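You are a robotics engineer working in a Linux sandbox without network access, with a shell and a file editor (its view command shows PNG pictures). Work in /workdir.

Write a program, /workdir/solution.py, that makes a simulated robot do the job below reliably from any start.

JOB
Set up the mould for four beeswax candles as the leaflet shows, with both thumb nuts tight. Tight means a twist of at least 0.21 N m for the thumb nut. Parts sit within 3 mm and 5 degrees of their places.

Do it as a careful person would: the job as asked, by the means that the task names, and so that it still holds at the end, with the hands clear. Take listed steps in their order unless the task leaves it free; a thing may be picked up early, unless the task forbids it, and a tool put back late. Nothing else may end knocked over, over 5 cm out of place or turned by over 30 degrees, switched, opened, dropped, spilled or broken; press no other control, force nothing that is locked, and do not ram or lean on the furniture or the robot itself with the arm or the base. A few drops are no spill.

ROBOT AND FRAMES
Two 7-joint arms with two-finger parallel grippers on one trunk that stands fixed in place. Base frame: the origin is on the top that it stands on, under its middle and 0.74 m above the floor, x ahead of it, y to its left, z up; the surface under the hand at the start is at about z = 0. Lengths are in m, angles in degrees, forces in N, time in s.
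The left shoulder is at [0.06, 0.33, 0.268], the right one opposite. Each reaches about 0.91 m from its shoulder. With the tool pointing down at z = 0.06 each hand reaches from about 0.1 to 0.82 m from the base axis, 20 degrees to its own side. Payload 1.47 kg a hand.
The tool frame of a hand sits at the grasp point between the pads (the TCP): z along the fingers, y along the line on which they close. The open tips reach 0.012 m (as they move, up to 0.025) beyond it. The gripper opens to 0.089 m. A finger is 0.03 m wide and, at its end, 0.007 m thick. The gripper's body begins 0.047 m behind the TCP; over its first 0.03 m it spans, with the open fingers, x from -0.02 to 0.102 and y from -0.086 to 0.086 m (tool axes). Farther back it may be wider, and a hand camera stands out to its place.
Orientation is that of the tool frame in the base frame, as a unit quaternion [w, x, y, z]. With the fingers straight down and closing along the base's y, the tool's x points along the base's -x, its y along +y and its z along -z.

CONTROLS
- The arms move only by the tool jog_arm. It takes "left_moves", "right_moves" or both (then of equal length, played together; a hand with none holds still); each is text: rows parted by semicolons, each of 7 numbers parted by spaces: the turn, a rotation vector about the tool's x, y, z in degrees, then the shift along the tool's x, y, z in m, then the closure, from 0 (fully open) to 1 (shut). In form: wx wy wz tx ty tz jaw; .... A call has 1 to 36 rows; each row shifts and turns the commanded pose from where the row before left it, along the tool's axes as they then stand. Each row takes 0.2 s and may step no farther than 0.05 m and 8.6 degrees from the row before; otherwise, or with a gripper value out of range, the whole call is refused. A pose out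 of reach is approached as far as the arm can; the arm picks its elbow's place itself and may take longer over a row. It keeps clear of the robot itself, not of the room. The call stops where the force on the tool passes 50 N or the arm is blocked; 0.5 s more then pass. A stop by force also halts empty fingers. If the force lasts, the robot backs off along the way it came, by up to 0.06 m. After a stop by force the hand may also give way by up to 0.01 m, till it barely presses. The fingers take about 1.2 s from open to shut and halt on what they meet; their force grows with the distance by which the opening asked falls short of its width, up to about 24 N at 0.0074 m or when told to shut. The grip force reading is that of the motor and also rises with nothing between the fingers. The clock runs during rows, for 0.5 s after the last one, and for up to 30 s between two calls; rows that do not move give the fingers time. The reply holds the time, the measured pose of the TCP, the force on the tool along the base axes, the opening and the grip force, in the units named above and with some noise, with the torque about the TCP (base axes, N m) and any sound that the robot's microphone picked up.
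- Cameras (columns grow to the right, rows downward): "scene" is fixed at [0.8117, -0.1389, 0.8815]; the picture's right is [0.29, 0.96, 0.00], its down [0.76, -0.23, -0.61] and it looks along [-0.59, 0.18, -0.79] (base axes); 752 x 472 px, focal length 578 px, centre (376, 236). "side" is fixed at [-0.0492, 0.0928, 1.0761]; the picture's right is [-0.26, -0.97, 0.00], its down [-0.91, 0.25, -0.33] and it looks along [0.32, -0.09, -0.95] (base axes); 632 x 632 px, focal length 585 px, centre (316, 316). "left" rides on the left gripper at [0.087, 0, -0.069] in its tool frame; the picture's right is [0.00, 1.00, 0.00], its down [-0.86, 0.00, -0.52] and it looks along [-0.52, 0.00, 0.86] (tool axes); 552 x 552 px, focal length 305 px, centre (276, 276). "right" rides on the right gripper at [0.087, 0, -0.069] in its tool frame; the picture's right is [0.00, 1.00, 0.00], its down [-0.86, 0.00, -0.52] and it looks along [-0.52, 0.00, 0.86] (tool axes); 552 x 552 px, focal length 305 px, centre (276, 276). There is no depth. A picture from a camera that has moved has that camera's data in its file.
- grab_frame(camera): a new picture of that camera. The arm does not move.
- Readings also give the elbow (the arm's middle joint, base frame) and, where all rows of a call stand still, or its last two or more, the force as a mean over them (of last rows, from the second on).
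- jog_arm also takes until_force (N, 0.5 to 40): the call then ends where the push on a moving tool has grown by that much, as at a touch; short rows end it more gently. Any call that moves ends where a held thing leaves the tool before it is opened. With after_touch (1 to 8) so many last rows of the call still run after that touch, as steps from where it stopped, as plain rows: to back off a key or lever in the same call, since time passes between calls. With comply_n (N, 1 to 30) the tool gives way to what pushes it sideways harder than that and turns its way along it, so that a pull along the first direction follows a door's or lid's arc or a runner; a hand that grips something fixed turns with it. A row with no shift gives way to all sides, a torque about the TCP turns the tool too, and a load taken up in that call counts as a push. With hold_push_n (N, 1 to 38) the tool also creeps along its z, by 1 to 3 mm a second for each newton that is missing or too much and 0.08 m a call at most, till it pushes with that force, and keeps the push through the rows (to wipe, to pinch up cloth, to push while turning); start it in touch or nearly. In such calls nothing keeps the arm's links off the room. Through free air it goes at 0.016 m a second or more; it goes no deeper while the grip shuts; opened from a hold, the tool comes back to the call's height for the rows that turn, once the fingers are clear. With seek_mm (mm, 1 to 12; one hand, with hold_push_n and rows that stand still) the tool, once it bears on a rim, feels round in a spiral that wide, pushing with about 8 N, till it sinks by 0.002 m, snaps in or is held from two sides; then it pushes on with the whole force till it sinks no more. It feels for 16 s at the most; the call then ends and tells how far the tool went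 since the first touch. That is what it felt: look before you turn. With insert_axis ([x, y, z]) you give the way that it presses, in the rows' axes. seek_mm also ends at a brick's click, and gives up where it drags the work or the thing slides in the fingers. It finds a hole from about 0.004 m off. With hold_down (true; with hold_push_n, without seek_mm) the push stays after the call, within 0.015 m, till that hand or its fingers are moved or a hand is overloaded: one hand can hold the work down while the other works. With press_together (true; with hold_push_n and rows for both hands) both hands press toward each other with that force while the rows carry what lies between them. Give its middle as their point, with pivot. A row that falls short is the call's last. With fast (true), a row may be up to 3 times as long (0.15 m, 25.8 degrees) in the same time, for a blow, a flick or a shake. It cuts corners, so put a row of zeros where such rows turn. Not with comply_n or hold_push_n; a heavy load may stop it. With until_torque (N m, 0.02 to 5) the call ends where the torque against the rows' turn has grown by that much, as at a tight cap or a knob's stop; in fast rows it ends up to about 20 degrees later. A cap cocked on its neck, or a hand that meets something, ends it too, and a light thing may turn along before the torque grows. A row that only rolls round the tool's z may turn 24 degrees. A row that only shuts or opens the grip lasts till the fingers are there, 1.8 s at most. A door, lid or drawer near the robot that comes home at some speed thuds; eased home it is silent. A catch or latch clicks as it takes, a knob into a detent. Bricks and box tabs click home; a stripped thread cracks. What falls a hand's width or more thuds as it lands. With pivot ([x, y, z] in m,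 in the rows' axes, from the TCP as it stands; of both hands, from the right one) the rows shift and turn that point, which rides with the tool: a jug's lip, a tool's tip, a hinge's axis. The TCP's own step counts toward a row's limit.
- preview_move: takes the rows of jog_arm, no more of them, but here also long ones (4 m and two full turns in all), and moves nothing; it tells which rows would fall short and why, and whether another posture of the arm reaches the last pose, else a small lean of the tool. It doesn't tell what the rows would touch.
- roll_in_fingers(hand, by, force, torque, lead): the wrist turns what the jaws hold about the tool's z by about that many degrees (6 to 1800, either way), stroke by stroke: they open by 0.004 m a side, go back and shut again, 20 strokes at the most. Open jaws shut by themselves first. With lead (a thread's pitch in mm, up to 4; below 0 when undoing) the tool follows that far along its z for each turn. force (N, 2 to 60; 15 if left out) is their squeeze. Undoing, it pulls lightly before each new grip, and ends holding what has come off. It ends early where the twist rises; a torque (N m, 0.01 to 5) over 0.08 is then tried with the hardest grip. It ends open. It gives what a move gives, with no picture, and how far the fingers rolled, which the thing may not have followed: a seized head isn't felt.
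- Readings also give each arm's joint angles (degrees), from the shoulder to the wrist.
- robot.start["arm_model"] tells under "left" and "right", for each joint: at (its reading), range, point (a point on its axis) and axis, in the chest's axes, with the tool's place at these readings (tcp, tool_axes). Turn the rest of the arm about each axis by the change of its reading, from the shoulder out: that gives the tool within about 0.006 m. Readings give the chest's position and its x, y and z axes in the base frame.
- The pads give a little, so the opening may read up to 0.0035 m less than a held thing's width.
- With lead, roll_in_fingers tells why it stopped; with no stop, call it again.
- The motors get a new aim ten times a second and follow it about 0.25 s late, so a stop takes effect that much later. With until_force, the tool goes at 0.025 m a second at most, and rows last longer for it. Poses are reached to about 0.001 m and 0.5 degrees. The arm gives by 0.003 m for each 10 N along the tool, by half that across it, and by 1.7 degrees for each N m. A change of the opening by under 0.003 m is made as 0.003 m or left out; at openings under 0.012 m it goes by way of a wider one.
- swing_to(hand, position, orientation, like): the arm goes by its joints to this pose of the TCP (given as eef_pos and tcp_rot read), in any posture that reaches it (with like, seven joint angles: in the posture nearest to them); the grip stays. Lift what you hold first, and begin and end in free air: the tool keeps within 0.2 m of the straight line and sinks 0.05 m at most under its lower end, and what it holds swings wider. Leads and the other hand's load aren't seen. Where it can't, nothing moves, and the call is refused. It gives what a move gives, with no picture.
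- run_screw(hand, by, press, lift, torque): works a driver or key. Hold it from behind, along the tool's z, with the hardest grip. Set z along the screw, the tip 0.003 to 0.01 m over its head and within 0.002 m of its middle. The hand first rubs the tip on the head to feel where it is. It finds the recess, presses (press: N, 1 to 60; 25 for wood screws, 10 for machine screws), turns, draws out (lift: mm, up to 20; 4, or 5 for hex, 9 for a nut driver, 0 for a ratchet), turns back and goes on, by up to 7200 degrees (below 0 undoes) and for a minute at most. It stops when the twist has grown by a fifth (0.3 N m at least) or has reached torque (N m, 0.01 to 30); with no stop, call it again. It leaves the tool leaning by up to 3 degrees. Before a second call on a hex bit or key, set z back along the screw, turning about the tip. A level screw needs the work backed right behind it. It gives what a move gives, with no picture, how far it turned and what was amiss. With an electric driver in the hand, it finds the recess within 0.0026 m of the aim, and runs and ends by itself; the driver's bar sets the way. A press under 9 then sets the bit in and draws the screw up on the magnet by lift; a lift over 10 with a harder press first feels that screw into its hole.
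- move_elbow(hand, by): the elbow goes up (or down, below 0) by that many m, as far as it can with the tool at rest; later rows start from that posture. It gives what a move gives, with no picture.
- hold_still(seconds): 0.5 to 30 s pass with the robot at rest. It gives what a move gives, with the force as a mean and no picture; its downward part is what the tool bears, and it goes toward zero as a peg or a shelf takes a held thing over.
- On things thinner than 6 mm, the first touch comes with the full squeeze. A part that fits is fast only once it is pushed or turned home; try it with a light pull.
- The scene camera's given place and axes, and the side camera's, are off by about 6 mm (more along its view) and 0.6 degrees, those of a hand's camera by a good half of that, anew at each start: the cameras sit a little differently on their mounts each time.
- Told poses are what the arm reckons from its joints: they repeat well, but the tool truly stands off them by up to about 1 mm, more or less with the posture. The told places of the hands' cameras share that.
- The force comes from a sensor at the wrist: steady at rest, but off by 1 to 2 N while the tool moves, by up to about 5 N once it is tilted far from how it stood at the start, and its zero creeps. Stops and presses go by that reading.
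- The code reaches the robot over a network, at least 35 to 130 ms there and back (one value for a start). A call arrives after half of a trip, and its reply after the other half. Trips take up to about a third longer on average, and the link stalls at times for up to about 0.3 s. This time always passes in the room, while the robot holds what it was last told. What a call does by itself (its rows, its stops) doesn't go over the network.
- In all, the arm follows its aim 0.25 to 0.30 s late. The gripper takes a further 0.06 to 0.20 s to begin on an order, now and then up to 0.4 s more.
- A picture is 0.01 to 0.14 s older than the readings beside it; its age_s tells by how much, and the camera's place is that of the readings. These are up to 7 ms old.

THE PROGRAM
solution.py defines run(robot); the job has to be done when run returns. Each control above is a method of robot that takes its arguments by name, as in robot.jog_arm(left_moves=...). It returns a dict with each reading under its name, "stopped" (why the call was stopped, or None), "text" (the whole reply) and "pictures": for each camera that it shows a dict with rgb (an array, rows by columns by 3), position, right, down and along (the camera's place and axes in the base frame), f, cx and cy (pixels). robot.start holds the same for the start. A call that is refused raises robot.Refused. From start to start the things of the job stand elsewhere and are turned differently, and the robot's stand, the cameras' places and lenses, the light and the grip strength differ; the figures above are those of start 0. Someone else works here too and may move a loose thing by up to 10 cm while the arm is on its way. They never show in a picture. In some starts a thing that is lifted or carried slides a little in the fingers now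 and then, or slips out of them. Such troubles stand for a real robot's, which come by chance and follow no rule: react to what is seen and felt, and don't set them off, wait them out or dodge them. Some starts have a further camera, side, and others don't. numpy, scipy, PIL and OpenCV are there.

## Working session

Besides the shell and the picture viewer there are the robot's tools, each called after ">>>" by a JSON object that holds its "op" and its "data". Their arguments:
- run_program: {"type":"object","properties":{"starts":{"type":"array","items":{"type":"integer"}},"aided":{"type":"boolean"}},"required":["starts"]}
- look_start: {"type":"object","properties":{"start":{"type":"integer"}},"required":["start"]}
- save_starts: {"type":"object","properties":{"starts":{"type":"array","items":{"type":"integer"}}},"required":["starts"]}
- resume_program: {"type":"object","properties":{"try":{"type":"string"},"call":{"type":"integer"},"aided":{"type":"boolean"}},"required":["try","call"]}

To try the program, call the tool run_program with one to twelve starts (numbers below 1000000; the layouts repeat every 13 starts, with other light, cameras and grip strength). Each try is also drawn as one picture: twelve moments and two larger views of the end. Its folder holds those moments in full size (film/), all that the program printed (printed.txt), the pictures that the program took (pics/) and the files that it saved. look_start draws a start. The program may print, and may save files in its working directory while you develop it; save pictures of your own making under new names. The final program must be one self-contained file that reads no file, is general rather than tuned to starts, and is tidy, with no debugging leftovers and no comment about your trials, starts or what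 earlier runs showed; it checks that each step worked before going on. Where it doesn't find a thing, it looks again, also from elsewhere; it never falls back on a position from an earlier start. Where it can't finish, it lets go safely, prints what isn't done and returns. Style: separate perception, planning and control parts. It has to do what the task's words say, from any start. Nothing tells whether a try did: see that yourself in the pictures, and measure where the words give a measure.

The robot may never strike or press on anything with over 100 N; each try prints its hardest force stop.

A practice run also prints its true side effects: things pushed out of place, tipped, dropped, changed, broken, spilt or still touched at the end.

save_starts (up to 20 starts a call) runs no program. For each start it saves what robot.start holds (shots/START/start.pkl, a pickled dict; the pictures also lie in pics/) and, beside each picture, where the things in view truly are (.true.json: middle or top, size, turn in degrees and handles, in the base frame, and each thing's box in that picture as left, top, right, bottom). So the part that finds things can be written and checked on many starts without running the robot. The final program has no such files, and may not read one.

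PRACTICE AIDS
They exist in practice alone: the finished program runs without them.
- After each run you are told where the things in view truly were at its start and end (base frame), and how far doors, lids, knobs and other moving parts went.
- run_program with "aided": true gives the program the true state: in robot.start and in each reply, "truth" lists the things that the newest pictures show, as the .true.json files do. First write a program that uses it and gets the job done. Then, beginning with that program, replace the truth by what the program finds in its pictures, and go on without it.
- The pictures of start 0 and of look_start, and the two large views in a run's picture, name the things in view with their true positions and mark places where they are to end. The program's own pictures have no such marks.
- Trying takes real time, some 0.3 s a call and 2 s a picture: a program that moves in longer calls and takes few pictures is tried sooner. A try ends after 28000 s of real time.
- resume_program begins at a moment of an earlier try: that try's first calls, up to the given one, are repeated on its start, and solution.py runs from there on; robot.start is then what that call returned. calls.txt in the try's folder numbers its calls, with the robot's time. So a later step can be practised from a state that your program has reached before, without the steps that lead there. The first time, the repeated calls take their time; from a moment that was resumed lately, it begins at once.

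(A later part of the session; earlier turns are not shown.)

```bash
cd /workdir; cat src/60_job.py
```

```text
# ======================================================================================
# Control: looking round and keeping track of the work
# ======================================================================================
# Hand yaw, height, and offsets along the tool's x and y, of the views that calibrate a camera.
FOOT_VIEWS = ((-90, 0.22, 0, 0), (-20, 0.26, 0, 0.04), (50, 0.19, 0.02, -0.02), (-135, 0.19, -0.03, 0),
              (180, 0.2, 0.04, 0.03))
LOOKOUTS = ((0.35, 0.01), (0.3, 0.25), (0.3, -0.25), (0.19, 0.01), (0.46, 0.4), (0.46, -0.4))
PART_COUNTS = {TUBE: 4, PAN: 1, NUT: 2, BAR: 1, PIN: 4}


class Bench:
    """The two arms, and what they know of the foot, the parts built onto it, the loose parts and the fixtures."""

    def __init__(self, robot):
        self.arms = {side: Arm(robot, side) for side in MIRROR}
        self.foot, self.built, self.loose, self.fixtures = None, [], [], []
        self.last_seen = np.eye(4)

    def other(self, arm):
        return self.arms['left' if arm.side == 'right' else 'right']

    def nearest_arm(self, y):
        return self.arms['left' if y >= 0 else 'right']

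    def park(self, arm):
        arm.travel(hand_down((0.3, 0.38 * arm.mirror, 0.3), -90 * arm.mirror))

    def make_way_for(self, arm):
        other = self.other(arm)
        if other.aim[1, 3] * other.mirror < 0.27:
            self.park(other)

    def mould(self):
        return assembly([(FOOT, 0, 0), (PLUGS, 0, 0)] + [(place.part, place.x, place.z) for place in self.built])

    def obstacles(self, but=None):
        loose = [(thing.part, thing.pose) for thing in self.loose if thing is not but]
        return loose + self.fixtures + [(self.mould(), self.foot), (STUD_PAIR, self.foot)]

    def views_from(self, arm, poses):
        """Pictures from these poses of the empty hand."""
        self.make_way_for(arm)
        arm.rise()
        if arm.jaw:
            arm.open_to(FULL_OPENING)
        views = []
        for pose in poses:
            arm.travel(pose)
            views.append(arm.look())
        return views

    def views_round(self, arm, spot, height, yaws=(180, -90, 90)):
        return self.views_from(arm, [hand_down((*spot[:2], height), yaw * arm.mirror) for yaw in yaws])

    def take_stock(self):
        """Calibrates both hands' cameras, and finds the foot, the racked parts and the leaflet."""
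        for arm in self.arms.values():
            arm.flip_wrist()
        views = []
        for side in ('left', 'right'):
            arm = self.arms[side]
            self.park(self.other(arm))
            views += self._sight_foot(arm)
            rack = (0.29, 0.28 * arm.mirror)
            views += self.views_round(arm, rack, 0.3, (180, -90))
            self.loose += [thing for thing in find_things(RACKED, views[-2:], rack, (0.2, 0.24)) if thing.certainty >= 1]
        self.fixtures = [(SLEEVE, thing.pose) for thing in self.loose if thing.part is PIN]
        leaflet = find_leaflet(views)
        if leaflet is not None:
            self.fixtures.append((LEAFLET_STAND, leaflet))
        trace('stock', leaflet, *[f'{t.part.name[-4:]}{(t.pose[:2, 3] / MM).round().astype(int)}{t.certainty:.1f}' for t in self.loose])  #DEV

    def _sight_foot(self, arm):
        """Finds the bare foot and calibrates the hand's camera on its plugs; returns the views."""
        for x, y, yaw in ((0.24, 0, -90), (0.26, 0, 180), (0.33, 0.05, -135), (0.3, -0.03, -90)):
            foot = find_bare_foot(self.views_round(arm, (x, y * arm.mirror), 0.26, [yaw]), (0.27, 0), (0.2, 0.22))
            if foot is None:
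                continue
            views = self.views_from(arm, [
                hand_down((*foot[:2, 3], height), yaw * arm.mirror) @ shift(ahead, aside * arm.mirror)
                for yaw, height, ahead, aside in FOOT_VIEWS])
            foot = calibrate(arm.camera, foot, views)
            trace('foot', arm.side, foot, [round(agreement(PLUGS, foot, [view]), 2) for view in views])  #DEV
            if min(agreement(PLUGS, foot, [view]) for view in views) > 0.6:
                self.foot = foot
                return views
            arm.camera.mount = CAMERA_MOUNT
        raise Setback('the mould foot was not found')

    def sight_mould(self, views):
        foot = find_mould(self.mould(), self.foot, views)
        if foot is None:
            raise Setback('the mould is not where it was')
        self.foot = foot

    def review(self, arm, places):
        """Looks where the mould stands now, and which of these places are filled."""
        views = self.views_round(arm, carried(self.foot, 0.03 * Y), 0.24, (180, -90))
        self.sight_mould(views)
        filled = [place for place in places if is_seated(place, self.foot, views)]
        self.built = [place for place in self.built if place not in places] + filled

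    def loose_things(self, part):
        """The loose parts of this kind; looks for any that are not accounted for."""
        def known():
            return [thing for thing in self.loose if thing.part is part]

        wanted = PART_COUNTS[part] - sum(place.part is part for place in self.built)
        last = self.last_seen[:2, 3]
        for spot in [np.clip(last, (0.24, -0.4), (0.4, 0.4))] + sorted(LOOKOUTS, key=lambda spot: np.linalg.norm(spot - last)):
            if len(known()) >= wanted:
                break
            self._search(part, spot, wanted - len(known()))
        return known()

    def _is_news(self, thing):
        known = [other.middle for other in self.loose if other.part is thing.part]
        known += [carried(place.pose(self.foot), place.part.middle) for place in self.built if place.part is thing.part]
        return all(np.linalg.norm(middle - thing.middle) > 0.015 for middle in known)

    def _search(self, part, spot, count):
        """Looks round the spot, then closer at whatever may be such a part."""
        rests = [rest for rest in ASTRAY if rest.part is part]
        views = self.views_round(self.nearest_arm(spot[1]), spot, 0.27)
        guesses = find_things(rests, views, spot, (0.2, 0.2), (0, 0.01, 0.02), 4)
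        guesses += find_things([rest for rest in RACKED if rest.part is part], views, spot, (0.2, 0.2))
        if part is not TUBE:
            guesses += find_things(rests, views, self.foot[:2, 3], (0.08, 0.16), (0.1, 0.112, 0.124), 3)
        guesses = sorted(filter(self._is_news, guesses), key=lambda thing: -thing.certainty)
        trace('search', part.name, spot, *[describe(thing) for thing in guesses[:4]])  #DEV
        for guess in guesses[:count + 1]:
            if guess.certainty < 0.75 or count == 0:
                break
            thing = self._look_closer(guess, rests)
            if thing.certainty >= 1 and self._is_news(thing):
                self.loose.append(thing)
                count -= 1

    def _look_closer(self, guess, rests):
        arm = self.nearest_arm(guess.middle[1])
        spot = arm.kinematics.swing_point(shift(*guess.middle))[:2, 3]
        views = self.views_round(arm, (np.clip(spot[0], 0.19, 0.4), spot[1]), max(0.19, guess.middle[2] + 0.12))
        support = max(0, carried(guess.pose, guess.part.corners())[:, 2].min())
        things = [Thing(guess.rest, guess.pose, views, 0.006, 8)]
        things += find_things(rests, views, guess.middle, (0.02, 0.02), (support, support + 0.008), 1)
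        trace('closer', *[describe(thing) for thing in things])  #DEV
        return max(things, key=lambda thing: thing.certainty)


# ======================================================================================
# Control: taking parts and seating them
# ======================================================================================
ENTRY_FORCE = {TUBE: 5, PAN: 2, NUT: 3, BAR: 2, PIN: 1}
SEAT_FORCE = 4
# Where a part is offered, in mm from its place, till it goes in.
OFFERS = ((0, 0), (0, 0), (1, 0), (-1, 0), (0, 1), (0, -1))


class Fitter:
    """Takes loose parts and puts them onto the mould."""

    def __init__(self, bench):
        self.bench, self.failed_grasps = bench, []

    def holder(self):
        return next((arm for arm in self.bench.arms.values() if arm.grasp), None)

    def install(self, place):
        """Fills the place. A part that is not upright is first set down the right way up."""
        for _ in range(6):
            arm = self.holder() or self._take(self._choose(place.part))
            if arm.grasp.can_seat:
                return self._seat(arm, place)
            self.set_down(arm)
        raise Setback(f'the {place.part.name} could not be turned upright')

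    def _choose(self, part):
        """A grasp on a loose part of this kind: strays first, then the racked ones from the outside in."""
        bench = self.bench
        arms = {side: arm.kinematics for side, arm in bench.arms.items()}

        def order(thing):
            return thing.rest.racked, -min(arm.radius(thing.pose) for arm in arms.values())

        for thing in sorted(bench.loose_things(part), key=order):
            grasp = plan_grasp(thing, arms, bench.obstacles(but=thing), self.failed_grasps)
            trace('plan', describe(thing), grasp and (grasp.side, grasp.grip.width, grasp.grip.along, round(grasp.yaw), grasp.lean, grasp.rights))  #DEV
            if grasp:
                return grasp
        self.failed_grasps = []
        raise Setback(f'no {part.name} was found where the fingers can take it')

    def _take(self, grasp):
        """Picks a part up; returns the arm that holds it."""
        bench, arm, thing = self.bench, self.bench.arms[grasp.side], grasp.thing
        bench.make_way_for(arm)
        self.failed_grasps.append(grasp.hand)
        arm.rise()
        arm.open_to(grasp.grip.opening)
        arm.travel(raised(grasp.hand, 0.04))
        bench.loose = [other for other in bench.loose if np.linalg.norm(other.middle - thing.middle) > 0.001]
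        bench.last_seen = shift(*thing.middle)
        views = [arm.look()]
        grasp = self._sight(grasp, views)
        arm.move(raised(grasp.hand, 0.03))
        if arm.feel(grasp.hand, 5, 0.005):
            if arm.aim[2, 3] > grasp.hand[2, 3] + 0.005:
                raise Setback(f'the fingers met something above the {thing.part.name}')
            arm.move(raised(arm.aim, 0.001))
        views.append(arm.look())
        grasp = self._sight(grasp, views)
        arm.shut()
        trace('took', thing.part.name, arm.side, arm.pose, round(arm.opening / MM, 1), arm._reading('grip_force'))  #DEV
        if not -min(0.004, 0.8 * grasp.grip.width) < arm.opening - grasp.grip.width < 0.004:
            arm.open_to(grasp.grip.opening)
            raise Setback(f'the fingers missed the {thing.part.name}')
        arm.grasp, arm.held = grasp, inverse(views[-1].hand) @ grasp.thing.pose
        if grasp.can_seat:
            arm.held = between_pads(grasp.part, arm.held, grasp.pads)
        arm.rise()
        self.failed_grasps = []
        return arm

    @staticmethod
    def _sight(grasp, views):
        """The grasp on the part as the hand's own camera shows it."""
        rest = grasp.thing.rest
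        seen = Thing(rest, grasp.thing.pose, views, 0.006, 5)
        trace('see', inverse(grasp.thing.pose) @ seen.pose, round(seen.edges, 2), round(seen.hue, 2), round(agreement(rest.looks, seen.pose, views[-1:]), 2))  #DEV
        if agreement(rest.looks, seen.pose, views[-1:]) < 0.8 * rest.edges:
            raise Setback(f'the {rest.part.name} is no longer where it was')
        return grasp.on(seen)

    def set_down(self, arm):
        """Rests the held part on the free table and lets go of it."""
        bench, grasp = self.bench, arm.grasp
        hand = plan_setting_down(grasp, arm.held, bench.foot, bench.obstacles())
        bench.make_way_for(arm)
        arm.travel(raised(hand, 0.035))
        touched = arm.feel(raised(hand, -0.012), 3, 0.005)
        trace('set down', touched, inverse(hand) @ arm.pose, arm.pose)  #DEV
        arm.move(raised(arm.aim, 0.0005))
        arm.open_to(min(grasp.grip.width + 0.014, FULL_OPENING))
        arm.rise()
        bench.last_seen, arm.let_go_at = hand, None

    def _check_hold(self, arm, views):
        grasp = arm.grasp
        held, score = find_in_hand(grasp.part, arm.held, grasp.pads, views)
        trace('hold', inverse(arm.held) @ held, round(score, 2))  #DEV
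        if score < 0.55:
            self.set_down(arm)
            raise Setback(f'the {grasp.part.name} has shifted too far in the fingers')
        arm.held = held

    def _seating_hand(self, arm, place, offer=(0, 0)):
        yaw = heading(self.bench.foot)
        if arm.grasp.attitude == LYING:
            yaw += 150
        else:
            yaw += -90 if place.part is NUT else 0 if arm.side == 'left' else 180
        return plan_seating(place.part, arm.held, place.pose(self.bench.foot) @ shift(*np.array(offer) * MM), yaw)

    def _hover(self, arm, place):
        """Checks the hold and the mould from over the free table, then brings the part over its place."""
        bench = self.bench
        bench.make_way_for(arm)
        aside = bench.foot[:3, 1] * (0.06 if place.part is NUT else 0.11)
        arm.travel(shift(*aside) @ raised(arm.above_all(self._seating_hand(arm, place)), 0.005))
        view = arm.look()
        self._check_hold(arm, [view])
        bench.sight_mould([view.without(place.part, view.hand @ arm.held)])
        arm.travel(raised(self._seating_hand(arm, place), place.entry - place.z + 0.012))

    def _check_pin(self, arm, place):
        """A hand cannot see how its pin leans towards the camera, so the other hand looks from the side."""
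        bench, watcher = self.bench, self.bench.other(arm)
        post = hand_down((*place.pose(bench.foot)[:2, 3], 0.2), -135 * watcher.mirror) @ shift(x=0.17) @ turn(Y, -20)
        if distance(watcher.aim, post) > 0.01:
            watcher.open_to(FULL_OPENING)
            watcher.travel(post)
        own, side = arm.look(), watcher.look()
        bar = assembly([(BAR, 0, NUT_TOP)])
        bench.foot, score = fit_level(bar, bench.foot, [own.without(PIN, own.hand @ arm.held)], 0)
        from_side, side_score = fit_level(bar, bench.foot, [side], 0.003)
        trace('bar', inverse(bench.foot) @ from_side, round(score, 2), round(side_score, 2))  #DEV
        if min(score, side_score) < 0.5:
            raise Setback('the wick bar is not where it was')
        self._check_hold(arm, [own, side.moved(bench.foot @ inverse(from_side))])

    def _enter(self, arm, place, offer):
        """Offers the part to what guides it; returns the hand's pose for the seat if it went in."""
        for _ in range(3):
            if place.part is PIN:
                self._check_pin(arm, place)
            else:
                self._check_hold(arm, [arm.look()])
            hand, drop = self._seating_hand(arm, place, offer), place.entry - place.z
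            far_off = level_distance(hand, arm.aim) > 0.002 or np.linalg.norm(rotation_from(hand, arm.aim)) > 1
            arm.move(raised(hand, drop + (0.008 if far_off else 0.004)), step=0.01, settle=far_off)
            if not far_off:
                break
        blocked = arm.feel(raised(hand, drop - 0.006), ENTRY_FORCE[place.part], 0.002)
        trace('entry', blocked, inverse(hand) @ arm.pose)  #DEV
        if blocked and place.part is NUT:
            arm.seek_hole(6, 0.003)
            hand = at_height(arm.aim, hand[2, 3])
        return hand if arm.aim[2, 3] < hand[2, 3] + drop - 0.004 else None

    def _lower(self, arm, place, hand):
        """Lowers the part that has entered; returns whether it came down to its seat."""
        for _ in range(2):
            touched = arm.feel(raised(hand, -0.003), SEAT_FORCE, 0.005)
            short = (arm.pose @ arm.held)[2, 3] - place.z
            trace('down', touched, round(short / MM, 1), arm._reading('contact_force'))  #DEV
            if short < (0.018 if arm.grasp.attitude == LYING else 0.008 if place.part in (NUT, PIN) else 0.002):
                return True
        return False

    def _seat(self, arm, place):
        """Brings the held part to its place, lets go of it there and looks whether it sits."""
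        self._hover(arm, place)
        for offer in OFFERS:
            hand = self._enter(arm, place, offer)
            if hand is not None and self._lower(arm, place, hand):
                break
            arm.move(raised(arm.aim, place.entry + 0.008 - (arm.aim @ arm.held)[2, 3]), step=0.02, settle=True)
        else:
            raise Setback(f'the {place.part.name} did not go in')
        arm.open_to(arm.grasp.grip.width + (0.008 if place.part is NUT else 0.014))
        arm.move(raised(arm.aim, 0.06), settle=True)
        if not is_seated(place, self.bench.foot, [arm.look()]):
            raise Setback(f'the {place.part.name} is not seen at its place')
        self.bench.built.append(place)


# ======================================================================================
# Control: screwing the thumb nuts down
# ======================================================================================
# The job's measure of tight is 0.21 N m. The pads ride over a nut's corners not far above it.
WANTED_TWIST, LEAST_TWIST = 0.27, 0.225
NUT_WIDTH, NUT_OPENING = 0.027, 0.034


class Tightener:
    """Turns the thumb nuts with the left hand, whose finger tips pass just over the pan's end walls."""

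    def __init__(self, bench):
        self.bench, self.arm = bench, bench.arms['left']
        self.wall_heights = {}

    def _over(self, nut, tips, opening):
        """The hand's pose on the nut's axis, closing along the foot, with its finger tips at that height."""
        foot = self.bench.foot
        return hand_down(carried(foot, (nut.x, 0, tips + finger_reach(opening))), heading(foot) + 90)

    def _go_to(self, nut):
        self.bench.make_way_for(self.arm)
        self.arm.rise()
        self.arm.open_to(NUT_OPENING)
        self.arm.travel(self._over(nut, STUD_TOP + 0.01, NUT_OPENING))

    def _touch_down(self, nut, opening, highest, lowest):
        """The height at which fingers that far apart meet something beside the stud."""
        arm = self.arm
        arm.move(self._over(nut, STUD_TOP, opening), step=0.02)
        arm.open_to(opening)
        if not arm.feel(self._over(nut, highest + 0.003, opening), 8, 0.005):
            if arm.feel(self._over(nut, lowest - 0.003, opening), 2, 0.002):
                height = arm.pose[2, 3] - finger_reach(arm.opening)
                arm.move(self._over(nut, max(height + 0.008, 0.121), opening), step=0.01)
                return height
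        raise Setback('the pan or a thumb nut was not felt where it should be')

    def _grip(self, nut):
        """Shuts the fingers on the nut; returns the hand's pose."""
        start = self._over(nut, self.wall_heights[nut] + 0.0026, NUT_WIDTH)
        self.arm.move(start, step=0.01)
        self.arm.shut()
        if abs(self.arm.opening - NUT_WIDTH) > 0.004:
            self.arm.open_to(NUT_OPENING)
            raise Setback('the fingers missed a thumb nut')
        return start

    def _return_to(self, start):
        """Lets go of the nut and turns the hand back, clear of the pan's side walls."""
        turned = wrapped(hand_yaw(start) - hand_yaw(self.arm.aim) - 90) + 90
        self.arm.open_to(NUT_OPENING)
        self.arm.move(raised(start, 0.01) @ turn(Z, turned))
        self.arm.roll(-turned)

    def run_down(self, nut):
        """Screws the nut down till it is just short of the pan."""
        self._go_to(nut)
        self.wall_heights[nut] = self._touch_down(nut, 0.033, END_WALL_TOP, END_WALL_TOP)
        top = 0.123
        for _ in range(6):
            top = self._touch_down(nut, 0.016, min(top, 0.123), NUT_TOP)
            degrees = min((top - self.wall_heights[nut] - NUT_TOP + END_WALL_TOP) / NUT_PITCH * 360, 1620)
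            trace('nut', round(self.wall_heights[nut] / MM, 2), round(top / MM, 2), round(degrees))  #DEV
            nut.z = top - NUT_TOP + PAN_TOP
            if degrees < 150:
                return
            self.arm.open_to(NUT_OPENING)
            strokes = int(degrees / 180 + 0.999)
            for _ in range(strokes):
                start = self._grip(nut)
                resisted = self.arm.roll(degrees / strokes, until_torque=0.15)
                self._return_to(start)
                if resisted:
                    break
        raise Setback('a thumb nut does not run down its thread')

    def tighten(self, nut, step):
        """Turns the nut on till it resists with the wanted twist, or with the most that the pads can give."""
        self._go_to(nut)
        zero = self.arm.resting_twist()
        for _ in range(6):
            start, twists, turned, firm = self._grip(nut), [0.0], 0, False
            while turned < 165 and not firm:
                step = 3.5 if twists[-1] > 0.1 else step
                self.arm.roll(step)
                turned += step
                twists.append(self.arm.twist - zero)
                steady = np.convolve(twists, (0.5, 0.5), 'valid')
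                firm = steady[-1] > WANTED_TWIST or steady.max() > max(LEAST_TWIST, steady[-1] + 0.08)
            trace('tighten', firm, turned, round(zero, 3), ' '.join(f'{100 * twist:.0f}' for twist in twists))  #DEV
            self._return_to(start)
            if firm:
                nut.z = PAN_TOP
                return
        raise Setback('a thumb nut does not get tight')


# ======================================================================================
# The job
# ======================================================================================
TRIES = 8


class Unfinished(Exception):
    """A step has failed for good."""


class Job:
    def __init__(self, robot):
        self.bench = Bench(robot)
        self.fitter, self.tightener = Fitter(self.bench), Tightener(self.bench)
        self.tubes = [Place(TUBE, x, FOOT_TOP, PLUG_TOP) for x in CELLS]
        self.pan = [Place(PAN, 0, TUBE_TOP, STUD_TOP)]
        self.nuts = [Place(NUT, x, THREAD_START, STUD_TOP) for x in STUDS]
        self.bar = [Place(BAR, 0, NUT_TOP, STUD_TOP)]
        self.pins = [Place(PIN, x, BAR_TOP - PIN_SHAFT, BAR_TOP) for x in CELLS[::-1]]
        self.steps = [('find the parts', self.find_parts),
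                      ('stand the tubes on the plugs', lambda: self.fill(self.tubes)),
                      ('lay the pouring pan on', lambda: self.fill(self.pan)),
                      ('put the thumb nuts on', lambda: self.fill(self.nuts)),
                      ('tighten the thumb nuts', self.screw_down),
                      ('lay the wick bar on', lambda: self.fill(self.bar)),
                      ('hang the wick pins in', lambda: self.fill(self.pins)),
                      ('check the mould', self.check)]

    def persist(self, step, after_setback=None):
        """Does the step, trying again after each setback."""
        for count in range(TRIES):
            try:
                if count and after_setback:
                    after_setback()
                return step()
            except Setback as setback:
                print(f'Setback: {setback}.')
                trace('SETBACK', setback)  #DEV
                reason = setback
                for arm in self.bench.arms.values():
                    if arm.let_go_at is not None:
                        self.bench.last_seen, arm.let_go_at = arm.let_go_at, None
        raise Unfinished(reason)

    def find_parts(self):
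        self.persist(self.bench.take_stock)

    def review(self, places):
        if not self.fitter.holder():
            bench = self.bench
            bench.review(min(bench.arms.values(), key=lambda arm: abs(arm.aim[1, 3])), places)

    def fill(self, places):
        def empty():
            return [place for place in places if place not in self.bench.built]

        def fill_next():
            checkpoint(self)  #DEV
            for place in empty()[:1]:
                self.fitter.install(place)

        for _ in range(2 * len(places) + 2):
            if not empty():
                return
            self.persist(fill_next, lambda: self.review(places))
        raise Unfinished(f'the {places[0].part.name} does not stay at its place')

    def screw_down(self):
        def look_again():
            self.bench.review(self.tightener.arm, [])

        checkpoint(self)  #DEV
        self.persist(look_again)
        for nut in self.nuts[::-1]:
            self.persist(lambda: self.tightener.run_down(nut), look_again)
        checkpoint(self)  #DEV
        for step in (15, 3.5):
            for nut in self.nuts:
                self.persist(lambda: self.tightener.tighten(nut, step), look_again)

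    def check(self):
        self.persist(lambda: self.review(self.pins))
        self.fill(self.pins)

    def clear_hands(self):
        """Sets down whatever is still held and takes both hands away from the work."""
        for arm in self.bench.arms.values():
            try:
                if arm.grasp:
                    self.persist(lambda: arm.grasp and self.fitter.set_down(arm))
                self.persist(lambda: self.bench.park(arm))
            except Unfinished as reason:
                print(f'The {arm.side} hand could not be taken clear: {reason}.')

    def do(self):
        try:
            while self.steps:
                self.steps[0][1]()
                self.steps.pop(0)
            print('The mould is set up.')
        except Unfinished as reason:
            print(f'Stopped because {reason}. Not done: {", ".join(name for name, _ in self.steps)}.')
        self.clear_hands()


def run(robot):
    Job(robot).do()
```

```bash
cd /workdir; cat runs/026_start2/trace.txt; cat dev/shim.py dev/see.py dev/ck.py dev/lib.py
```

```text
t36 p5 foot left <223.4 20.3 0.0|-0.0 -0.0 -92.8> [1.22 1.22 1.22 1.22 1.18]
t69 p13 foot right <224.5 20.0 -0.0|-0.0 -0.0 -92.9> [1.22 1.19 1.25 1.24 1.22]
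t75 p15 stock <475.0 110.0 0.0|44.7 -37.5 -73.6>  nut[212 375]1.8  nut[221 275]1.7  pin[249 166]1.5  pin[262  39]1.5  pan[348 337]1.4  bar[276 330]1.3  pin[265 107]1.3  pin[267 147]1.1  pin[ 357 -255]3.8  pin[ 358 -156]3.5  pin[ 358 -306]3.4  pin[ 358 -206]3.3 tube[ 209 -180]1.7 tube[ 209 -280]1.7 tube[ 289 -180]1.7 tube[ 289 -280]1.4
t75 p15 CK 0 0
t75 p15 plan tube:uprR[ 289 -180   48]t0e0.99h1.0 [right 0.04 0 213 0 False]
t96 p16 see <-1.6 -0.7 0.0|0.0 0.0 0.0> 1.1 1 1.1
t98 p17 see <-0.2 -0.2 0.0|0.0 0.0 0.0> 1.07 1 1.09
t100 p17 took tube right <287.5 -181.4 90.3|172.5 51.5 -0.4> 40 27.7
t106 p18 hold <-0.8 0.1 0.6|-0.2 0.2 0.0> 1.21
t106 p18 mould <0.4 -0.1 0.0|0.0 0.0 -0.2> 1.01
t110 p19 hold <-0.0 -0.0 -0.1|-0.1 0.1 -0.0> 1.26
t113 p19 entry False <-0.1 0.2 -3.1|0.0 0.1 -0.0>
t114 p19 down True 0.6 [ 0.3 -0.5  0.4]
t117 p20 seated tube <-0.1 0.4 1.0|0.0 0.0 -0.0> 1.16 1
t117 p20 CK 1 1
t117 p20 plan tube:uprR[ 289 -280   48]t0e0.86h1.0 [right 0.04 0 192 0 False]
t125 p21 see <-1.8 -0.2 0.0|0.0 0.0 0.0> 1.15 1 1.15
t128 p22 see <-0.3 -0.3 0.0|0.0 0.0 0.0> 1.12 1 1.19
t130 p22 took tube right <287.0 -280.7 90.0|-178.9 -19.1 -0.2> 38.9 27.5
t135 p23 hold <-0.9 0.4 0.6|0.1 0.3 0.0> 1.29
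t135 p23 mould <0.3 0.3 0.0|0.0 0.0 -0.2> 0.94
t138 p24 hold <-0.0 -0.0 0.0|-0.0 0.0 -0.0> 1.25
t141 p24 entry False <-0.1 0.4 -3.0|-0.0 0.1 0.1>
t142 p24 down True 0.6 [-0.2  0.2  0.1]
t145 p25 seated tube <-0.7 -0.5 1.0|0.0 0.0 0.0> 1.27 1
t145 p25 CK 2 2
t145 p25 plan tube:uprR[ 209 -180   48]t0e1.02h1.0 [right 0.04 0 225 0 False]
t154 p26 see <-1.5 -0.5 0.0|0.0 0.0 0.0> 1.13 1 1.13
t157 p27 see <-0.1 -0.1 0.0|0.0 0.0 0.0> 1.09 1 1.09
t159 p27 took tube right <207.7 -181.0 89.8|-166.2 -68.9 -0.0> 38.4 27.5
t164 p28 hold <-0.6 0.4 0.5|0.1 0.3 0.0> 1.32
t164 p28 mould <-0.7 0.4 0.0|0.0 0.0 0.0> 0.92
t167 p29 hold <-0.1 0.0 0.0|0.0 0.0 -0.0> 1.25
t170 p29 entry False <-0.3 0.1 -2.8|-0.1 -0.0 -0.0>
t171 p29 down True 0.6 [ 0.  -0.4  0.2]
t174 p30 seated tube <-0.1 -0.5 1.1|0.0 0.0 -0.0> 1.29 1
t174 p30 CK 3 3
t174 p30 plan tube:uprR[ 209 -280   48]t0e1.01h1.0 [right 0.04 0 198 0 False]
t183 p31 see <-1.7 -0.7 0.0|0.0 0.0 0.0> 1.16 1 1.16
t186 p32 see <-0.2 0.0 0.0|0.0 0.0 0.0> 1.06 1 0.98
t188 p32 took tube right <206.8 -281.3 90.5|-177.6 -28.8 -0.0> 39.1 26.9
t193 p33 hold <-0.7 0.3 0.7|0.0 0.4 -0.0> 1.3
t193 p33 mould <0.5 0.2 0.0|0.0 0.0 0.3> 0.93
t196 p34 hold <0.0 -0.0 0.0|-0.1 -0.0 -0.0> 1.22
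t199 p34 entry False <0.1 -0.2 -2.9|-0.2 -0.1 0.1>
t200 p34 down True 1 [-0.4 -0.3 -0.2]
t203 p35 seated tube <-1.1 -0.3 1.0|0.0 0.0 0.0> 1.25 1
t203 p35 CK 4 4
t203 p35 plan  pan:uprR[348 337  24]t0e0.99h0.9 [left 0.054 0 180 0 False]
t211 p36 see <-0.3 -1.2 0.0|0.0 0.0 -0.1> 0.85 0.83 0.85
t214 p37 see <0.2 -0.1 0.0|0.0 0.0 0.0> 0.83 0.78 0.83
t216 p37 took pouring pan left <348.6 337.6 39.1|121.0 133.3 0.0> 54.1 28.0
t220 p38 hold <-0.1 -0.7 -0.2|-0.1 0.3 0.2> 0.89
t220 p38 mould <0.4 -1.1 0.0|0.0 0.0 0.0> 1.02
t223 p39 hold <-0.1 -0.2 -0.4|-0.1 0.2 -0.0> 0.96
t226 p39 entry True <0.5 -0.1 -29.1|-0.0 -0.3 0.2>
t227 p40 hold <-0.3 0.0 -0.5|0.3 0.3 -0.1> 0.99
t230 p40 entry False <0.4 -0.2 -23.8|-0.1 -0.0 0.1>
t232 p40 down True -0.9 [ 0.   0.  -1.8]
t235 p41 seated pouring pan <0.1 -0.1 -1.4|0.0 0.0 -0.1> 0.97 0.73
t235 p41 CK 5 5
t235 p41 plan  nut:uprR[221 275  15]t0e1.04h0.9 [left 0.027 0 176 5 False]
t244 p42 see <0.7 -0.5 0.0|0.0 0.0 0.0> 1.12 0.68 1.12
t246 p43 see <-0.1 -0.1 0.0|0.0 0.0 0.0> 1.03 0.37 0.95
t248 p43 took thumb nut left <223.6 274.5 37.5|-179.6 5.9 8.1> 27.6 27.6
t252 p44 hold <-0.3 0.8 0.7|-0.1 -1.1 0.0> 1.31
t252 p44 mould <0.5 -0.0 0.0|0.0 0.0 0.1> 0.88
t254 p45 hold <-0.1 0.1 0.1|-0.0 -0.3 -0.0> 1.33
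t257 p45 entry True <-1.2 0.2 -18.6|0.0 0.2 0.1>
t264 p45 STOP left <231.1 133.9 136.3|179.2 -7.2 -5.9> stopped in row 3 (left hand): it sank and bears again, or is held from two sides; the commanded pose is now the measured one
t265 p45 down True -0.2 [ 0.6 -0.3  0.4]
t268 p46 seated thumb nut <-0.7 0.7 0.7|0.0 0.0 -0.0> 0.9 0.81
t268 p46 CK 6 6
t268 p46 plan  nut:uprR[212 375  15]t0e1.07h1.0 [left 0.027 0 196 5 False]
t274 p47 see <1.1 -0.7 0.0|0.0 0.0 0.0> 1.12 0.78 1.12
t276 p48 see <0.0 -0.1 0.0|0.0 0.0 0.0> 1.1 0.59 1.08
t278 p48 took thumb nut left <214.7 374.7 37.1|177.4 25.7 -7.5> 27.1 27.4
t285 p49 hold <-0.1 0.8 0.7|-0.0 -1.2 0.0> 1.35
t285 p49 mould <-1.2 -1.0 0.0|0.0 0.0 -0.3> 0.85
t287 p50 hold <-0.1 0.1 0.1|-0.0 -0.2 0.0> 1.32
t290 p50 entry True <-1.1 0.3 -17.5|0.2 0.1 -0.1>
t301 p50 STOP left <219.0 -93.7 137.0|179.6 -4.7 -7.0> stopped in row 3 (left hand): it sank and bears again, or is held from two sides; the commanded pose is now the measured one
t302 p50 down True 0.7 [ 0.9 -0.3  0.2]
t304 p51 seated thumb nut <0.3 0.8 -0.5|0.0 0.0 -0.0> 0.62 0.67
t304 p51 SETBACK the thumb nut is not seen at its place
t310 p53 mould <0.6 0.4 0.0|0.0 0.0 0.3> 0.9
t310 p53 seated thumb nut <-0.1 0.3 0.8|0.0 0.0 -0.0> 0.9 0.78
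t310 p53 seated thumb nut <-0.5 0.5 -0.6|0.0 0.0 -0.0> 0.84 0.63
t310 p53 CK 7 7
t310 p53 CK 8 7
t316 p55 mould <-0.1 0.1 0.0|0.0 0.0 0.0> 0.91
t332 p55 nut 107.9 121.4 1620
t423 p55 nut 107.9 116 533
t443 p55 miss [-1.2 -0.5 -0.4] [ 0. -0.  0.]
t456 p55 nut 107.9 113.7 -129
t474 p55 nut 108 121.5 1620
t562 p55 nut 108 116.1 525
t595 p55 nut 108 114.2 -22
t595 p55 CK 9 7
t611 p55 tighten True 36 -0.03 0 13 15 17 19 22 27 30
t628 p55 tighten True 25.5 -0.027 0 33 21 33 40
t643 p55 tighten True 7 -0.03 0 33 28
t663 p55 tighten True 28 -0.03 0 17 13 7 4 -6 -2 34 43
t666 p55 CK 10 7
t666 p55 plan  bar:uprR[276 330  21]t0e1.12h1.0 [left 0.018 0 180 0 False]
t673 p56 see <0.1 -0.9 0.0|0.0 0.0 -0.1> 1.26 1 1.26
t676 p57 see <-0.0 -0.2 0.0|0.0 0.0 -0.1> 1.14 1 1.13
t678 p57 took wick bar left <276.8 330.8 42.0|-121.2 -132.9 -0.0> 17.9 28.0
t682 p58 hold <-0.0 -0.7 0.4|0.0 0.1 0.0> 1.24
t682 p58 mould <0.6 -0.2 0.0|0.0 0.0 -0.1> 0.91
t685 p59 hold <-0.1 -0.0 -0.1|0.0 0.0 0.0> 1.31
t688 p59 entry True <0.8 0.1 -10.8|0.0 -0.0 -0.0>
t689 p60 hold <0.0 -0.0 0.0|0.0 0.0 0.0> 1.33
t691 p60 entry True <-0.3 -0.5 -11.8|0.0 0.1 -0.0>
t692 p61 hold <-0.0 -0.0 -0.0|0.0 0.0 0.0> 1.32
t695 p61 entry True <-0.3 0.3 -11.8|0.1 0.1 -0.0>
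t696 p62 hold <-0.0 0.0 0.1|0.0 0.0 -0.0> 1.31
t698 p63 hold <0.0 -0.0 0.0|0.0 -0.0 0.0> 1.31
t700 p63 entry False <0.1 0.1 -5.3|-0.3 -0.3 -0.0>
t702 p63 down True -0.4 [ 0.5 -0.7  0.8]
t704 p64 seated wick bar <-1.1 0.2 -0.6|0.0 0.0 0.1> 1.15 0.99
t704 p64 CK 11 8
t704 p64 plan  pin:uprR[262  39  65]t0e0.30h0.5 None
t704 p64 plan  pin:uprR[ 358 -156   65]t0e0.70h0.7 [right 0.015 0 90 0 False]
t714 p65 see <-0.7 1.4 0.0|0.0 0.0 0.0> 0.91 0.7 0.91
t717 p66 see <0.1 -0.0 0.0|0.0 0.0 0.0> 0.92 0.63 0.95
t718 p66 took wick pin right <357.0 -154.5 130.9|127.0 -127.4 -0.0> 15.2 28.2
t722 p67 hold <0.3 -1.2 -1.1|-0.9 0.6 0.0> 0.89
t722 p67 mould <-0.0 2.1 0.0|0.0 0.0 -0.2> 0.92
t729 p69 bar <0.6 -0.4 0.0|0.0 0.0 0.3> 0.88 1
t729 p69 hold <0.5 -0.1 0.1|0.1 -0.3 -0.0> 0.81
t730 p71 bar <1.1 -0.4 0.0|0.0 0.0 0.2> 0.88 0.99
t730 p71 hold <1.3 -0.0 -0.1|0.0 -0.6 -0.0> 0.87
t733 p71 entry True <0.9 1.6 -94.7|0.1 -0.1 -0.1>
t734 p73 bar <1.0 -0.7 0.0|0.0 0.0 0.3> 0.84 0.99
t734 p73 hold <-0.2 0.1 0.1|0.0 0.0 -0.0> 0.86
t737 p73 entry True <0.5 1.3 -94.9|-0.2 0.3 -0.1>
t738 p75 bar <1.0 -0.5 0.0|0.0 0.0 0.2> 0.86 0.99
t738 p75 hold <-0.4 0.1 0.0|0.0 0.2 0.0> 0.87
t742 p75 entry True <0.4 1.0 -95.1|0.1 -0.1 0.1>
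t743 p77 bar <1.1 -0.4 0.0|0.0 0.0 0.2> 0.84 1
t743 p77 hold <-3.0 0.2 0.4|0.1 1.4 0.0> 0.9
t744 p79 bar <1.1 -0.6 0.0|0.0 0.0 0.2> 0.86 0.99
t744 p79 hold <-0.4 0.6 -0.0|0.2 0.2 0.0> 0.86
t747 p79 entry True <-2.2 1.6 -95.3|0.2 -0.2 0.1>
t748 p81 bar <1.1 -0.6 0.0|0.0 0.0 0.3> 0.87 0.99
t748 p81 hold <3.7 -0.6 -0.3|-0.2 -1.7 -0.0> 0.9
t750 p83 bar <0.9 -0.4 0.0|0.0 0.0 0.3> 0.91 0.99
t750 p83 hold <-0.3 0.0 0.1|0.0 0.2 0.0> 0.89
t753 p83 entry True <0.1 -0.4 -95.0|-0.1 0.3 0.1>
t754 p85 bar <0.8 -0.3 0.0|0.0 0.0 0.2> 0.91 0.99
t754 p85 hold <-0.8 0.1 0.2|0.1 0.3 0.0> 0.91
t756 p87 bar <1.1 -0.6 0.0|0.0 0.0 0.2> 0.91 1
t756 p87 hold <0.2 0.6 -0.0|0.3 -0.1 0.0> 0.86
t759 p87 entry True <0.4 1.2 -94.9|-0.1 0.0 -0.1>
t760 p87 SETBACK the wick pin did not go in
t765 p88 hold <-0.6 0.0 0.2|0.0 0.3 0.0> 0.84
t765 p88 mould <0.8 0.6 0.0|0.0 0.0 -0.2> 0.91
t771 p90 bar <0.8 0.3 0.0|0.0 0.0 0.2> 0.9 0.98
t771 p90 hold <-0.2 0.5 0.2|0.2 0.0 0.0> 0.82
t774 p90 entry False <-0.4 0.1 -90.5|-0.2 0.0 0.0>
t779 p90 down True -0.9 [0.6 0.1 0.3]
t782 p91 seated wick pin <-0.1 0.6 0.7|0.0 0.0 -0.0> 0.86 0.66
t782 p91 CK 12 9
t782 p91 plan  pin:uprR[262  39  65]t0e0.30h0.5 None
t782 p91 plan  pin:uprR[ 358 -206   65]t0e0.66h0.8 [right 0.015 0 90 0 False]
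t791 p92 see <0.0 1.2 0.0|0.0 0.0 0.0> 0.78 0.67 0.78
t794 p93 see <-0.0 0.0 0.0|0.0 0.0 0.0> 0.88 0.54 0.98
t795 p93 took wick pin right <357.8 -205.0 130.4|-127.2 127.0 -0.2> 14.7 27.3
t799 p94 hold <0.4 0.7 -0.1|0.2 -0.1 0.0> 0.93
t799 p94 mould <0.5 1.0 0.0|0.0 0.0 -0.1> 0.9
t805 p96 bar <0.9 -0.7 0.0|0.0 0.0 0.2> 0.95 0.9
t805 p96 hold <-0.3 -0.1 -0.0|-0.1 0.1 -0.0> 0.81
t808 p96 entry False <-0.1 -0.6 -90.3|-0.0 0.0 0.2>
t813 p96 down True -0.1 [0.6 0.2 0.2]
t816 p97 seated wick pin <-0.0 0.1 0.6|0.0 0.0 -0.0> 0.9 0.78
t816 p97 CK 13 10
t816 p97 plan  pin:uprR[262  39  65]t0e0.30h0.5 None
t816 p97 plan  pin:uprR[ 357 -255   65]t0e0.76h0.9 [right 0.015 0 90 0 False]
t824 p98 see <1.1 -0.4 0.0|0.0 0.0 0.0> 0.78 0.68 0.78
t827 p99 see <-0.2 0.4 0.0|0.0 0.0 0.0> 0.81 0.56 0.9
t829 p99 took wick pin right <357.8 -255.0 131.0|127.1 -127.3 -0.0> 14.7 28.0
t833 p100 hold <0.7 0.7 -0.1|0.2 -0.3 0.0> 0.92
t833 p100 mould <0.6 0.6 0.0|0.0 0.0 -0.3> 0.89
t840 p102 bar <0.6 0.7 0.0|0.0 0.0 0.1> 0.92 0.74
t840 p102 hold <-0.9 -0.6 -0.9|-0.3 0.9 0.0> 0.85
t842 p104 bar <0.9 0.8 0.0|0.0 0.0 0.1> 0.91 0.74
t842 p104 hold <0.5 0.1 0.0|0.1 -0.3 0.0> 0.89
t845 p104 entry False <-0.9 0.1 -90.6|0.1 -0.3 0.2>
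t850 p104 down True -0.9 [0.7 0.1 0.3]
t853 p105 seated wick pin <-0.2 0.3 0.9|0.0 0.0 -0.0> 0.87 0.78
t853 p105 CK 14 11
t853 p105 plan  pin:uprR[262  39  65]t0e0.30h0.5 None
t853 p105 plan  pin:uprR[265 107  65]t0e0.26h0.5 None
t853 p105 plan  pin:uprR[ 358 -306   65]t0e0.69h0.9 [right 0.015 0 90 0 False]
t863 p106 see <-0.9 1.4 0.0|0.0 0.0 0.0> 0.83 0.64 0.83
t866 p107 see <-0.3 -0.0 0.0|0.0 0.0 0.0> 0.84 0.52 0.89
t868 p107 took wick pin right <356.3 -304.7 131.1|-127.4 127.0 0.2> 15.2 27.4
t874 p108 hold <-1.1 -0.3 -0.0|-0.3 0.7 0.0> 0.88
t874 p108 mould <0.7 -0.0 0.0|0.0 0.0 -0.3> 0.93
t880 p110 bar <0.4 0.8 0.0|0.0 0.0 0.2> 0.94 0.63
t880 p110 hold <-0.3 -0.4 -0.3|-0.2 0.3 0.0> 0.97
t883 p110 entry False <-2.1 1.1 -90.9|0.2 0.2 -0.0>
t888 p110 down True 0.1 [1.6 2.6 0.2]
t891 p111 seated wick pin <-0.5 -0.2 0.8|0.0 0.0 0.0> 0.77 0.67
t900 p113 mould <-0.2 -0.2 0.0|0.0 0.0 0.0> 0.8
t900 p113 seated wick pin <0.3 0.3 1.9|0.0 0.0 0.0> 0.75 0.73
t900 p113 seated wick pin <0.7 0.3 2.4|0.0 0.0 -0.0> 0.81 0.71
t900 p113 seated wick pin <1.0 0.6 2.1|0.0 0.0 0.0> 0.87 0.69
t900 p113 seated wick pin <0.7 0.1 1.1|0.0 0.0 0.0> 0.81 0.76

import pickle as _pk
_LOG=[]; _T=[]; _NOW=[0]; _CK=[]; _RESTS=RACKED+ASTRAY; _START={}
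np.set_printoptions(precision=2,suppress=True,linewidth=200)
def keep(arm,picture):
    p=dict(picture); p['rgb']=cv2.imencode('.png',p['rgb'])[1]
    _LOG.append(dict(tag=f't{_NOW[0]:.0f}',side=arm.side,pic=p,mount=arm.camera.mount,held=arm.held,part=arm.grasp and arm.grasp.part.name,read={k:v for k,v in arm.reply.items() if k not in('pictures','arm_model')}))
def _f(a):
    if isinstance(a,np.ndarray) and a.shape==(4,4):
        return '<'+' '.join(f'{v:.1f}' for v in a[:3,3]*1000)+'|'+' '.join(f'{v:.1f}' for v in rotation_from(np.eye(4),a))+'>'
    if isinstance(a,(list,tuple)): return '['+' '.join(map(_f,a))+']'
    if isinstance(a,(float,np.floating)): return f'{a:.4g}'
    return str(a)
def describe(t): return f'{t.part.name[-4:]}:{attitude(t)[:3]}{"R"*t.rest.racked}{(t.middle*1000).round().astype(int)}t{angle_between(t.pose[:3,2],Z):.0f}e{t.edges:.2f}h{t.hue:.1f}'
def trace(*a): _T.append(f't{_NOW[0]:.0f} p{len(_LOG)-1} '+' '.join(map(_f,a)))
def heard(arm,control,arguments):
    r=arm.reply; _NOW[0]=r['t']; s=r['stopped']
    if s and 'asked' not in s: trace('STOP',arm.side,arm.pose,s[:200])
    if 'out of reach' in r['text']: trace('REACH',arm.side,arm.pose)
    for k,v in r.items():
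        if 'sound' in k or 'heard' in k: trace('SOUND',k,v)
def _places(j): return j.tubes+j.pan+j.nuts+j.bar+j.pins
def checkpoint(j):
    b=j.bench; P=_places(j)
    if j.fitter.holder(): return
    _CK.append(dict(t=_NOW[0],foot=b.foot,built=[P.index(p) for p in b.built],z=[p.z for p in P],loose=[(_RESTS.index(t.rest),t.pose) for t in b.loose],
        fixtures=[(s is SLEEVE,p) for s,p in b.fixtures],arms={s:(a.camera.mount,a.aim,a.jaw) for s,a in b.arms.items()},walls={P.index(k):v for k,v in j.tightener.wall_heights.items()},
        steps=len(j.steps),start=_START,last=b.last_seen))
    trace('CK',len(_CK)-1,len(b.built))
def _restore(j,c):
    b=j.bench; P=_places(j); b.foot=c['foot']; b.built=[P[i] for i in c['built']]; b.last_seen=c['last']
    for p,z in zip(P,c['z']): p.z=z
    for i,pose in c['loose']:
        t=object.__new__(Thing); t.rest=_RESTS[i]; t.part=t.rest.part; t.pose=pose; t.edges=t.hue=1; b.loose.append(t)
    b.fixtures=[(SLEEVE if s else LEAFLET_STAND,p) for s,p in c['fixtures']]
    for s,a in b.arms.items(): a.camera.mount,a.aim,a.jaw=c['arms'][s]
    j.tightener.wall_heights={P[k]:v for k,v in c['walls'].items()}; j.steps=j.steps[-c['steps']:]
_FAULTS=dict(globals().get('FAULTS',{})); _CARRIES={}; _swing=Arm.swing
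def _faulty(arm,pose,joints):
    g=arm.grasp
    if g and distance(pose,arm.aim)>0.13 and g.attitude==UPRIGHT:
        n=g.part.name.split()[-1]; k=_CARRIES[n]=_CARRIES.get(n,-1)+1
        if (n,k) in _FAULTS:
            f=_FAULTS[n,k]; rng=np.random.default_rng(int(arm.aim[0,3]*1e5)%1000+k); f=rng.uniform(0.15,0.9) if f is None else f
            a=arm.aim; m=pose_of(a[:3,3]*(1-f)+f*pose[:3,3],a[:3,:3]@Rotation.from_rotvec(np.radians(rotation_from(a,pose))*f).as_matrix())
            _swing(arm,m,arm.kinematics.posture(m)[0]); arm.grasp=None; arm.jaw=1-(g.grip.width+0.012)/0.089
            arm.move(shift(*(0.06*unit(pose[:3,3]-a[:3,3])))@m,step=0.02); arm.let_go_at=arm.aim; trace('INJECTED',n,arm.aim)
            raise Setback(f'the {g.part.name} slipped out of the fingers (injected)')
    _swing(arm,pose,joints)
Arm.swing=_faulty
def run(robot):
    try:
        c=_pk.loads(RESUME) if 'RESUME' in globals() else None
        if c: robot.start.update(c['start'])
        _START.update({k:robot.start[k] for k in('arm_model','chest position')})
        j=Job(robot)
        if c: _restore(j,c)
        if 'experiment' in globals(): experiment(j,robot)
        else: j.do()
    except Exception:
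        import traceback; trace('CRASH',traceback.format_exc()); print('CRASH',traceback.format_exc()[-400:])
    finally:
        open('trace.txt','w').write('\n'.join(_T)+'\n'); _pk.dump(_LOG,open('log.pkl','wb')); _pk.dump(_CK,open('ck.pkl','wb')); print('end t',_NOW[0])
exec(open('/workdir/dev/lib.py').read())
vs=loadm(sys.argv[1],eval(sys.argv[2])); sc=float(sys.argv[3]) if len(sys.argv)>3 else 0.7
show([(v,[]) for v in vs],sc=sc,cols=min(len(vs),int(sys.argv[4]) if len(sys.argv)>4 else 3))
import sys,pickle,re
run,k=sys.argv[1],int(sys.argv[2]); c=pickle.load(open(f'/workdir/runs/{run}/ck.pkl','rb'))[k]
open('/workdir/dev/state.py','w').write(f'\nRESUME={pickle.dumps(c)!r}\n')
print(c['t'],c['built'],c['steps']); print(''.join(l[:90]+'\n' for l in open(f'/workdir/runs/{run}/calls.txt') if f" {c['t']:.1f}" in l[:30]))
import glob,pickle,json,sys
for _f in sorted(glob.glob('/workdir/src/[1-4]*.py')): exec(compile(open(_f).read(),_f,'exec'))
np.set_printoptions(precision=3,suppress=True,linewidth=200)
def load(run,cams=None,idx=None):
    cams=cams or {'left':Camera(),'right':Camera()}; vs=[]
    for k,l in enumerate(pickle.load(open(f'/workdir/runs/{run}/log.pkl','rb'))):
        if idx is not None and k not in idx: continue
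        s=l['side']; v=View(l['pic'],l['read'][s+'_eef_pos'],l['read'][s+'_grip_width'],cams[s]); v.side=s; v.tag=l['tag']; v.read=l['read']; v.k=k; v.told=np.array(l['pic']['position']); vs.append(v)
    return vs,cams
def truth(s):
    T={}
    for t in json.load(open(f'/workdir/shots/{s}/pics/000_scene.true.json'))['things']:
        T.setdefault(t['name'],[]).append(shift(t['centre'][0],t['centre'][1],t['foot_top_z'][0])@turn(Z,t['yaw']))
    return T
def show(items,out='/workdir/v/a.png',sc=1,cols=3,crop=None,mask=False):
    ims=[]
    for v,sp in items:
        im=v.image[...,::-1].copy()
        if mask: im[v.free<0.5]=im[v.free<0.5]*0.7+(70,0,0)
        im=cv2.resize(np.clip(im,0,255).astype(np.uint8),None,fx=sc,fy=sc,interpolation=cv2.INTER_CUBIC if sc>=1 else cv2.INTER_AREA); al=[]
        for s,p in sp:
            _,px,_=v.outline(s,p)
            if not len(px): continue
            px=px[v.shows(px)]; al.append(px)
            for q in px: cv2.circle(im,tuple(((q+0.5)*sc*4-2).astype(int)),3,(0,255,255),-1,cv2.LINE_AA,2)
        if crop:
            al=np.concatenate(al) if al and sum(map(len,al)) else np.array([[276,276]])
            c=(np.clip((al.min(0)+al.max(0))/2,crop/2+1,551-crop/2)*sc).astype(int); h=int(crop*sc/2)
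            im=im[c[1]-h:c[1]+h,c[0]-h:c[0]+h]
        im=im[::-1,::-1].copy(); cv2.putText(im,f"{getattr(v,'k','')} {getattr(v,'tag','')}",(3,12),0,0.45,(0,255,0),1); ims.append(im)
    while len(ims)%cols: ims.append(ims[0]*0)
    cv2.imwrite(out,np.vstack([np.hstack(ims[i:i+cols]) for i in range(0,len(ims),cols)]))
def fmt(p): return f"({p[0,3]*1000:.1f},{p[1,3]*1000:.1f},{p[2,3]*1000:.1f} y{heading(p):.2f})"
def mnt(c): return np.r_[(inverse(CAMERA_MOUNT)@c.mount)[:3,3]*1000,rotation_from(CAMERA_MOUNT,c.mount)].round(2)
def cams0():
    c={'left':Camera(),'right':Camera()}
    for s,m in(('right',[-1.3,-10.5,-0.3,1.76,3.43,1.04]),('left',[4.0,1.5,-2.1,2.75,-0.63,-6.5])):
        m=np.array(m)/1000; c[s].mount=CAMERA_MOUNT@pose_of(m[3:],Rotation.from_rotvec(m[:3]).as_matrix())
    return c
def fm6(a,b): d=inverse(a)@b; return f"{(d[:3,3]*1000).round(2)} {rotation_from(a,b).round(2)}"
def trace(*a): pass
def describe(t): return f'{t.part.name[-4:]}:{attitude(t)[:3]}{"R"*t.rest.racked}{(t.middle*1000).round().astype(int)}t{angle_between(t.pose[:3,2],Z):.0f}e{t.edges:.2f}h{t.hue:.1f}'
_L={}
def loadm(run,idx):
    if run not in _L: _L.clear(); _L[run]=pickle.load(open(f'/workdir/runs/{run}/log.pkl','rb'))
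    vs=[]
    for k in idx:
        l=_L[run][k]; c=Camera(); c.mount=l['mount']; s=l['side']; p=dict(l['pic'])
        if p['rgb'].ndim<3: p['rgb']=cv2.imdecode(p['rgb'],1)
        v=View(p,l['read'][s+'_eef_pos'],l['read'][s+'_grip_width'],c); v.k=k; v.tag=s; v.held=l['held']; v.read=l['read']; vs.append(v)
    return vs
```

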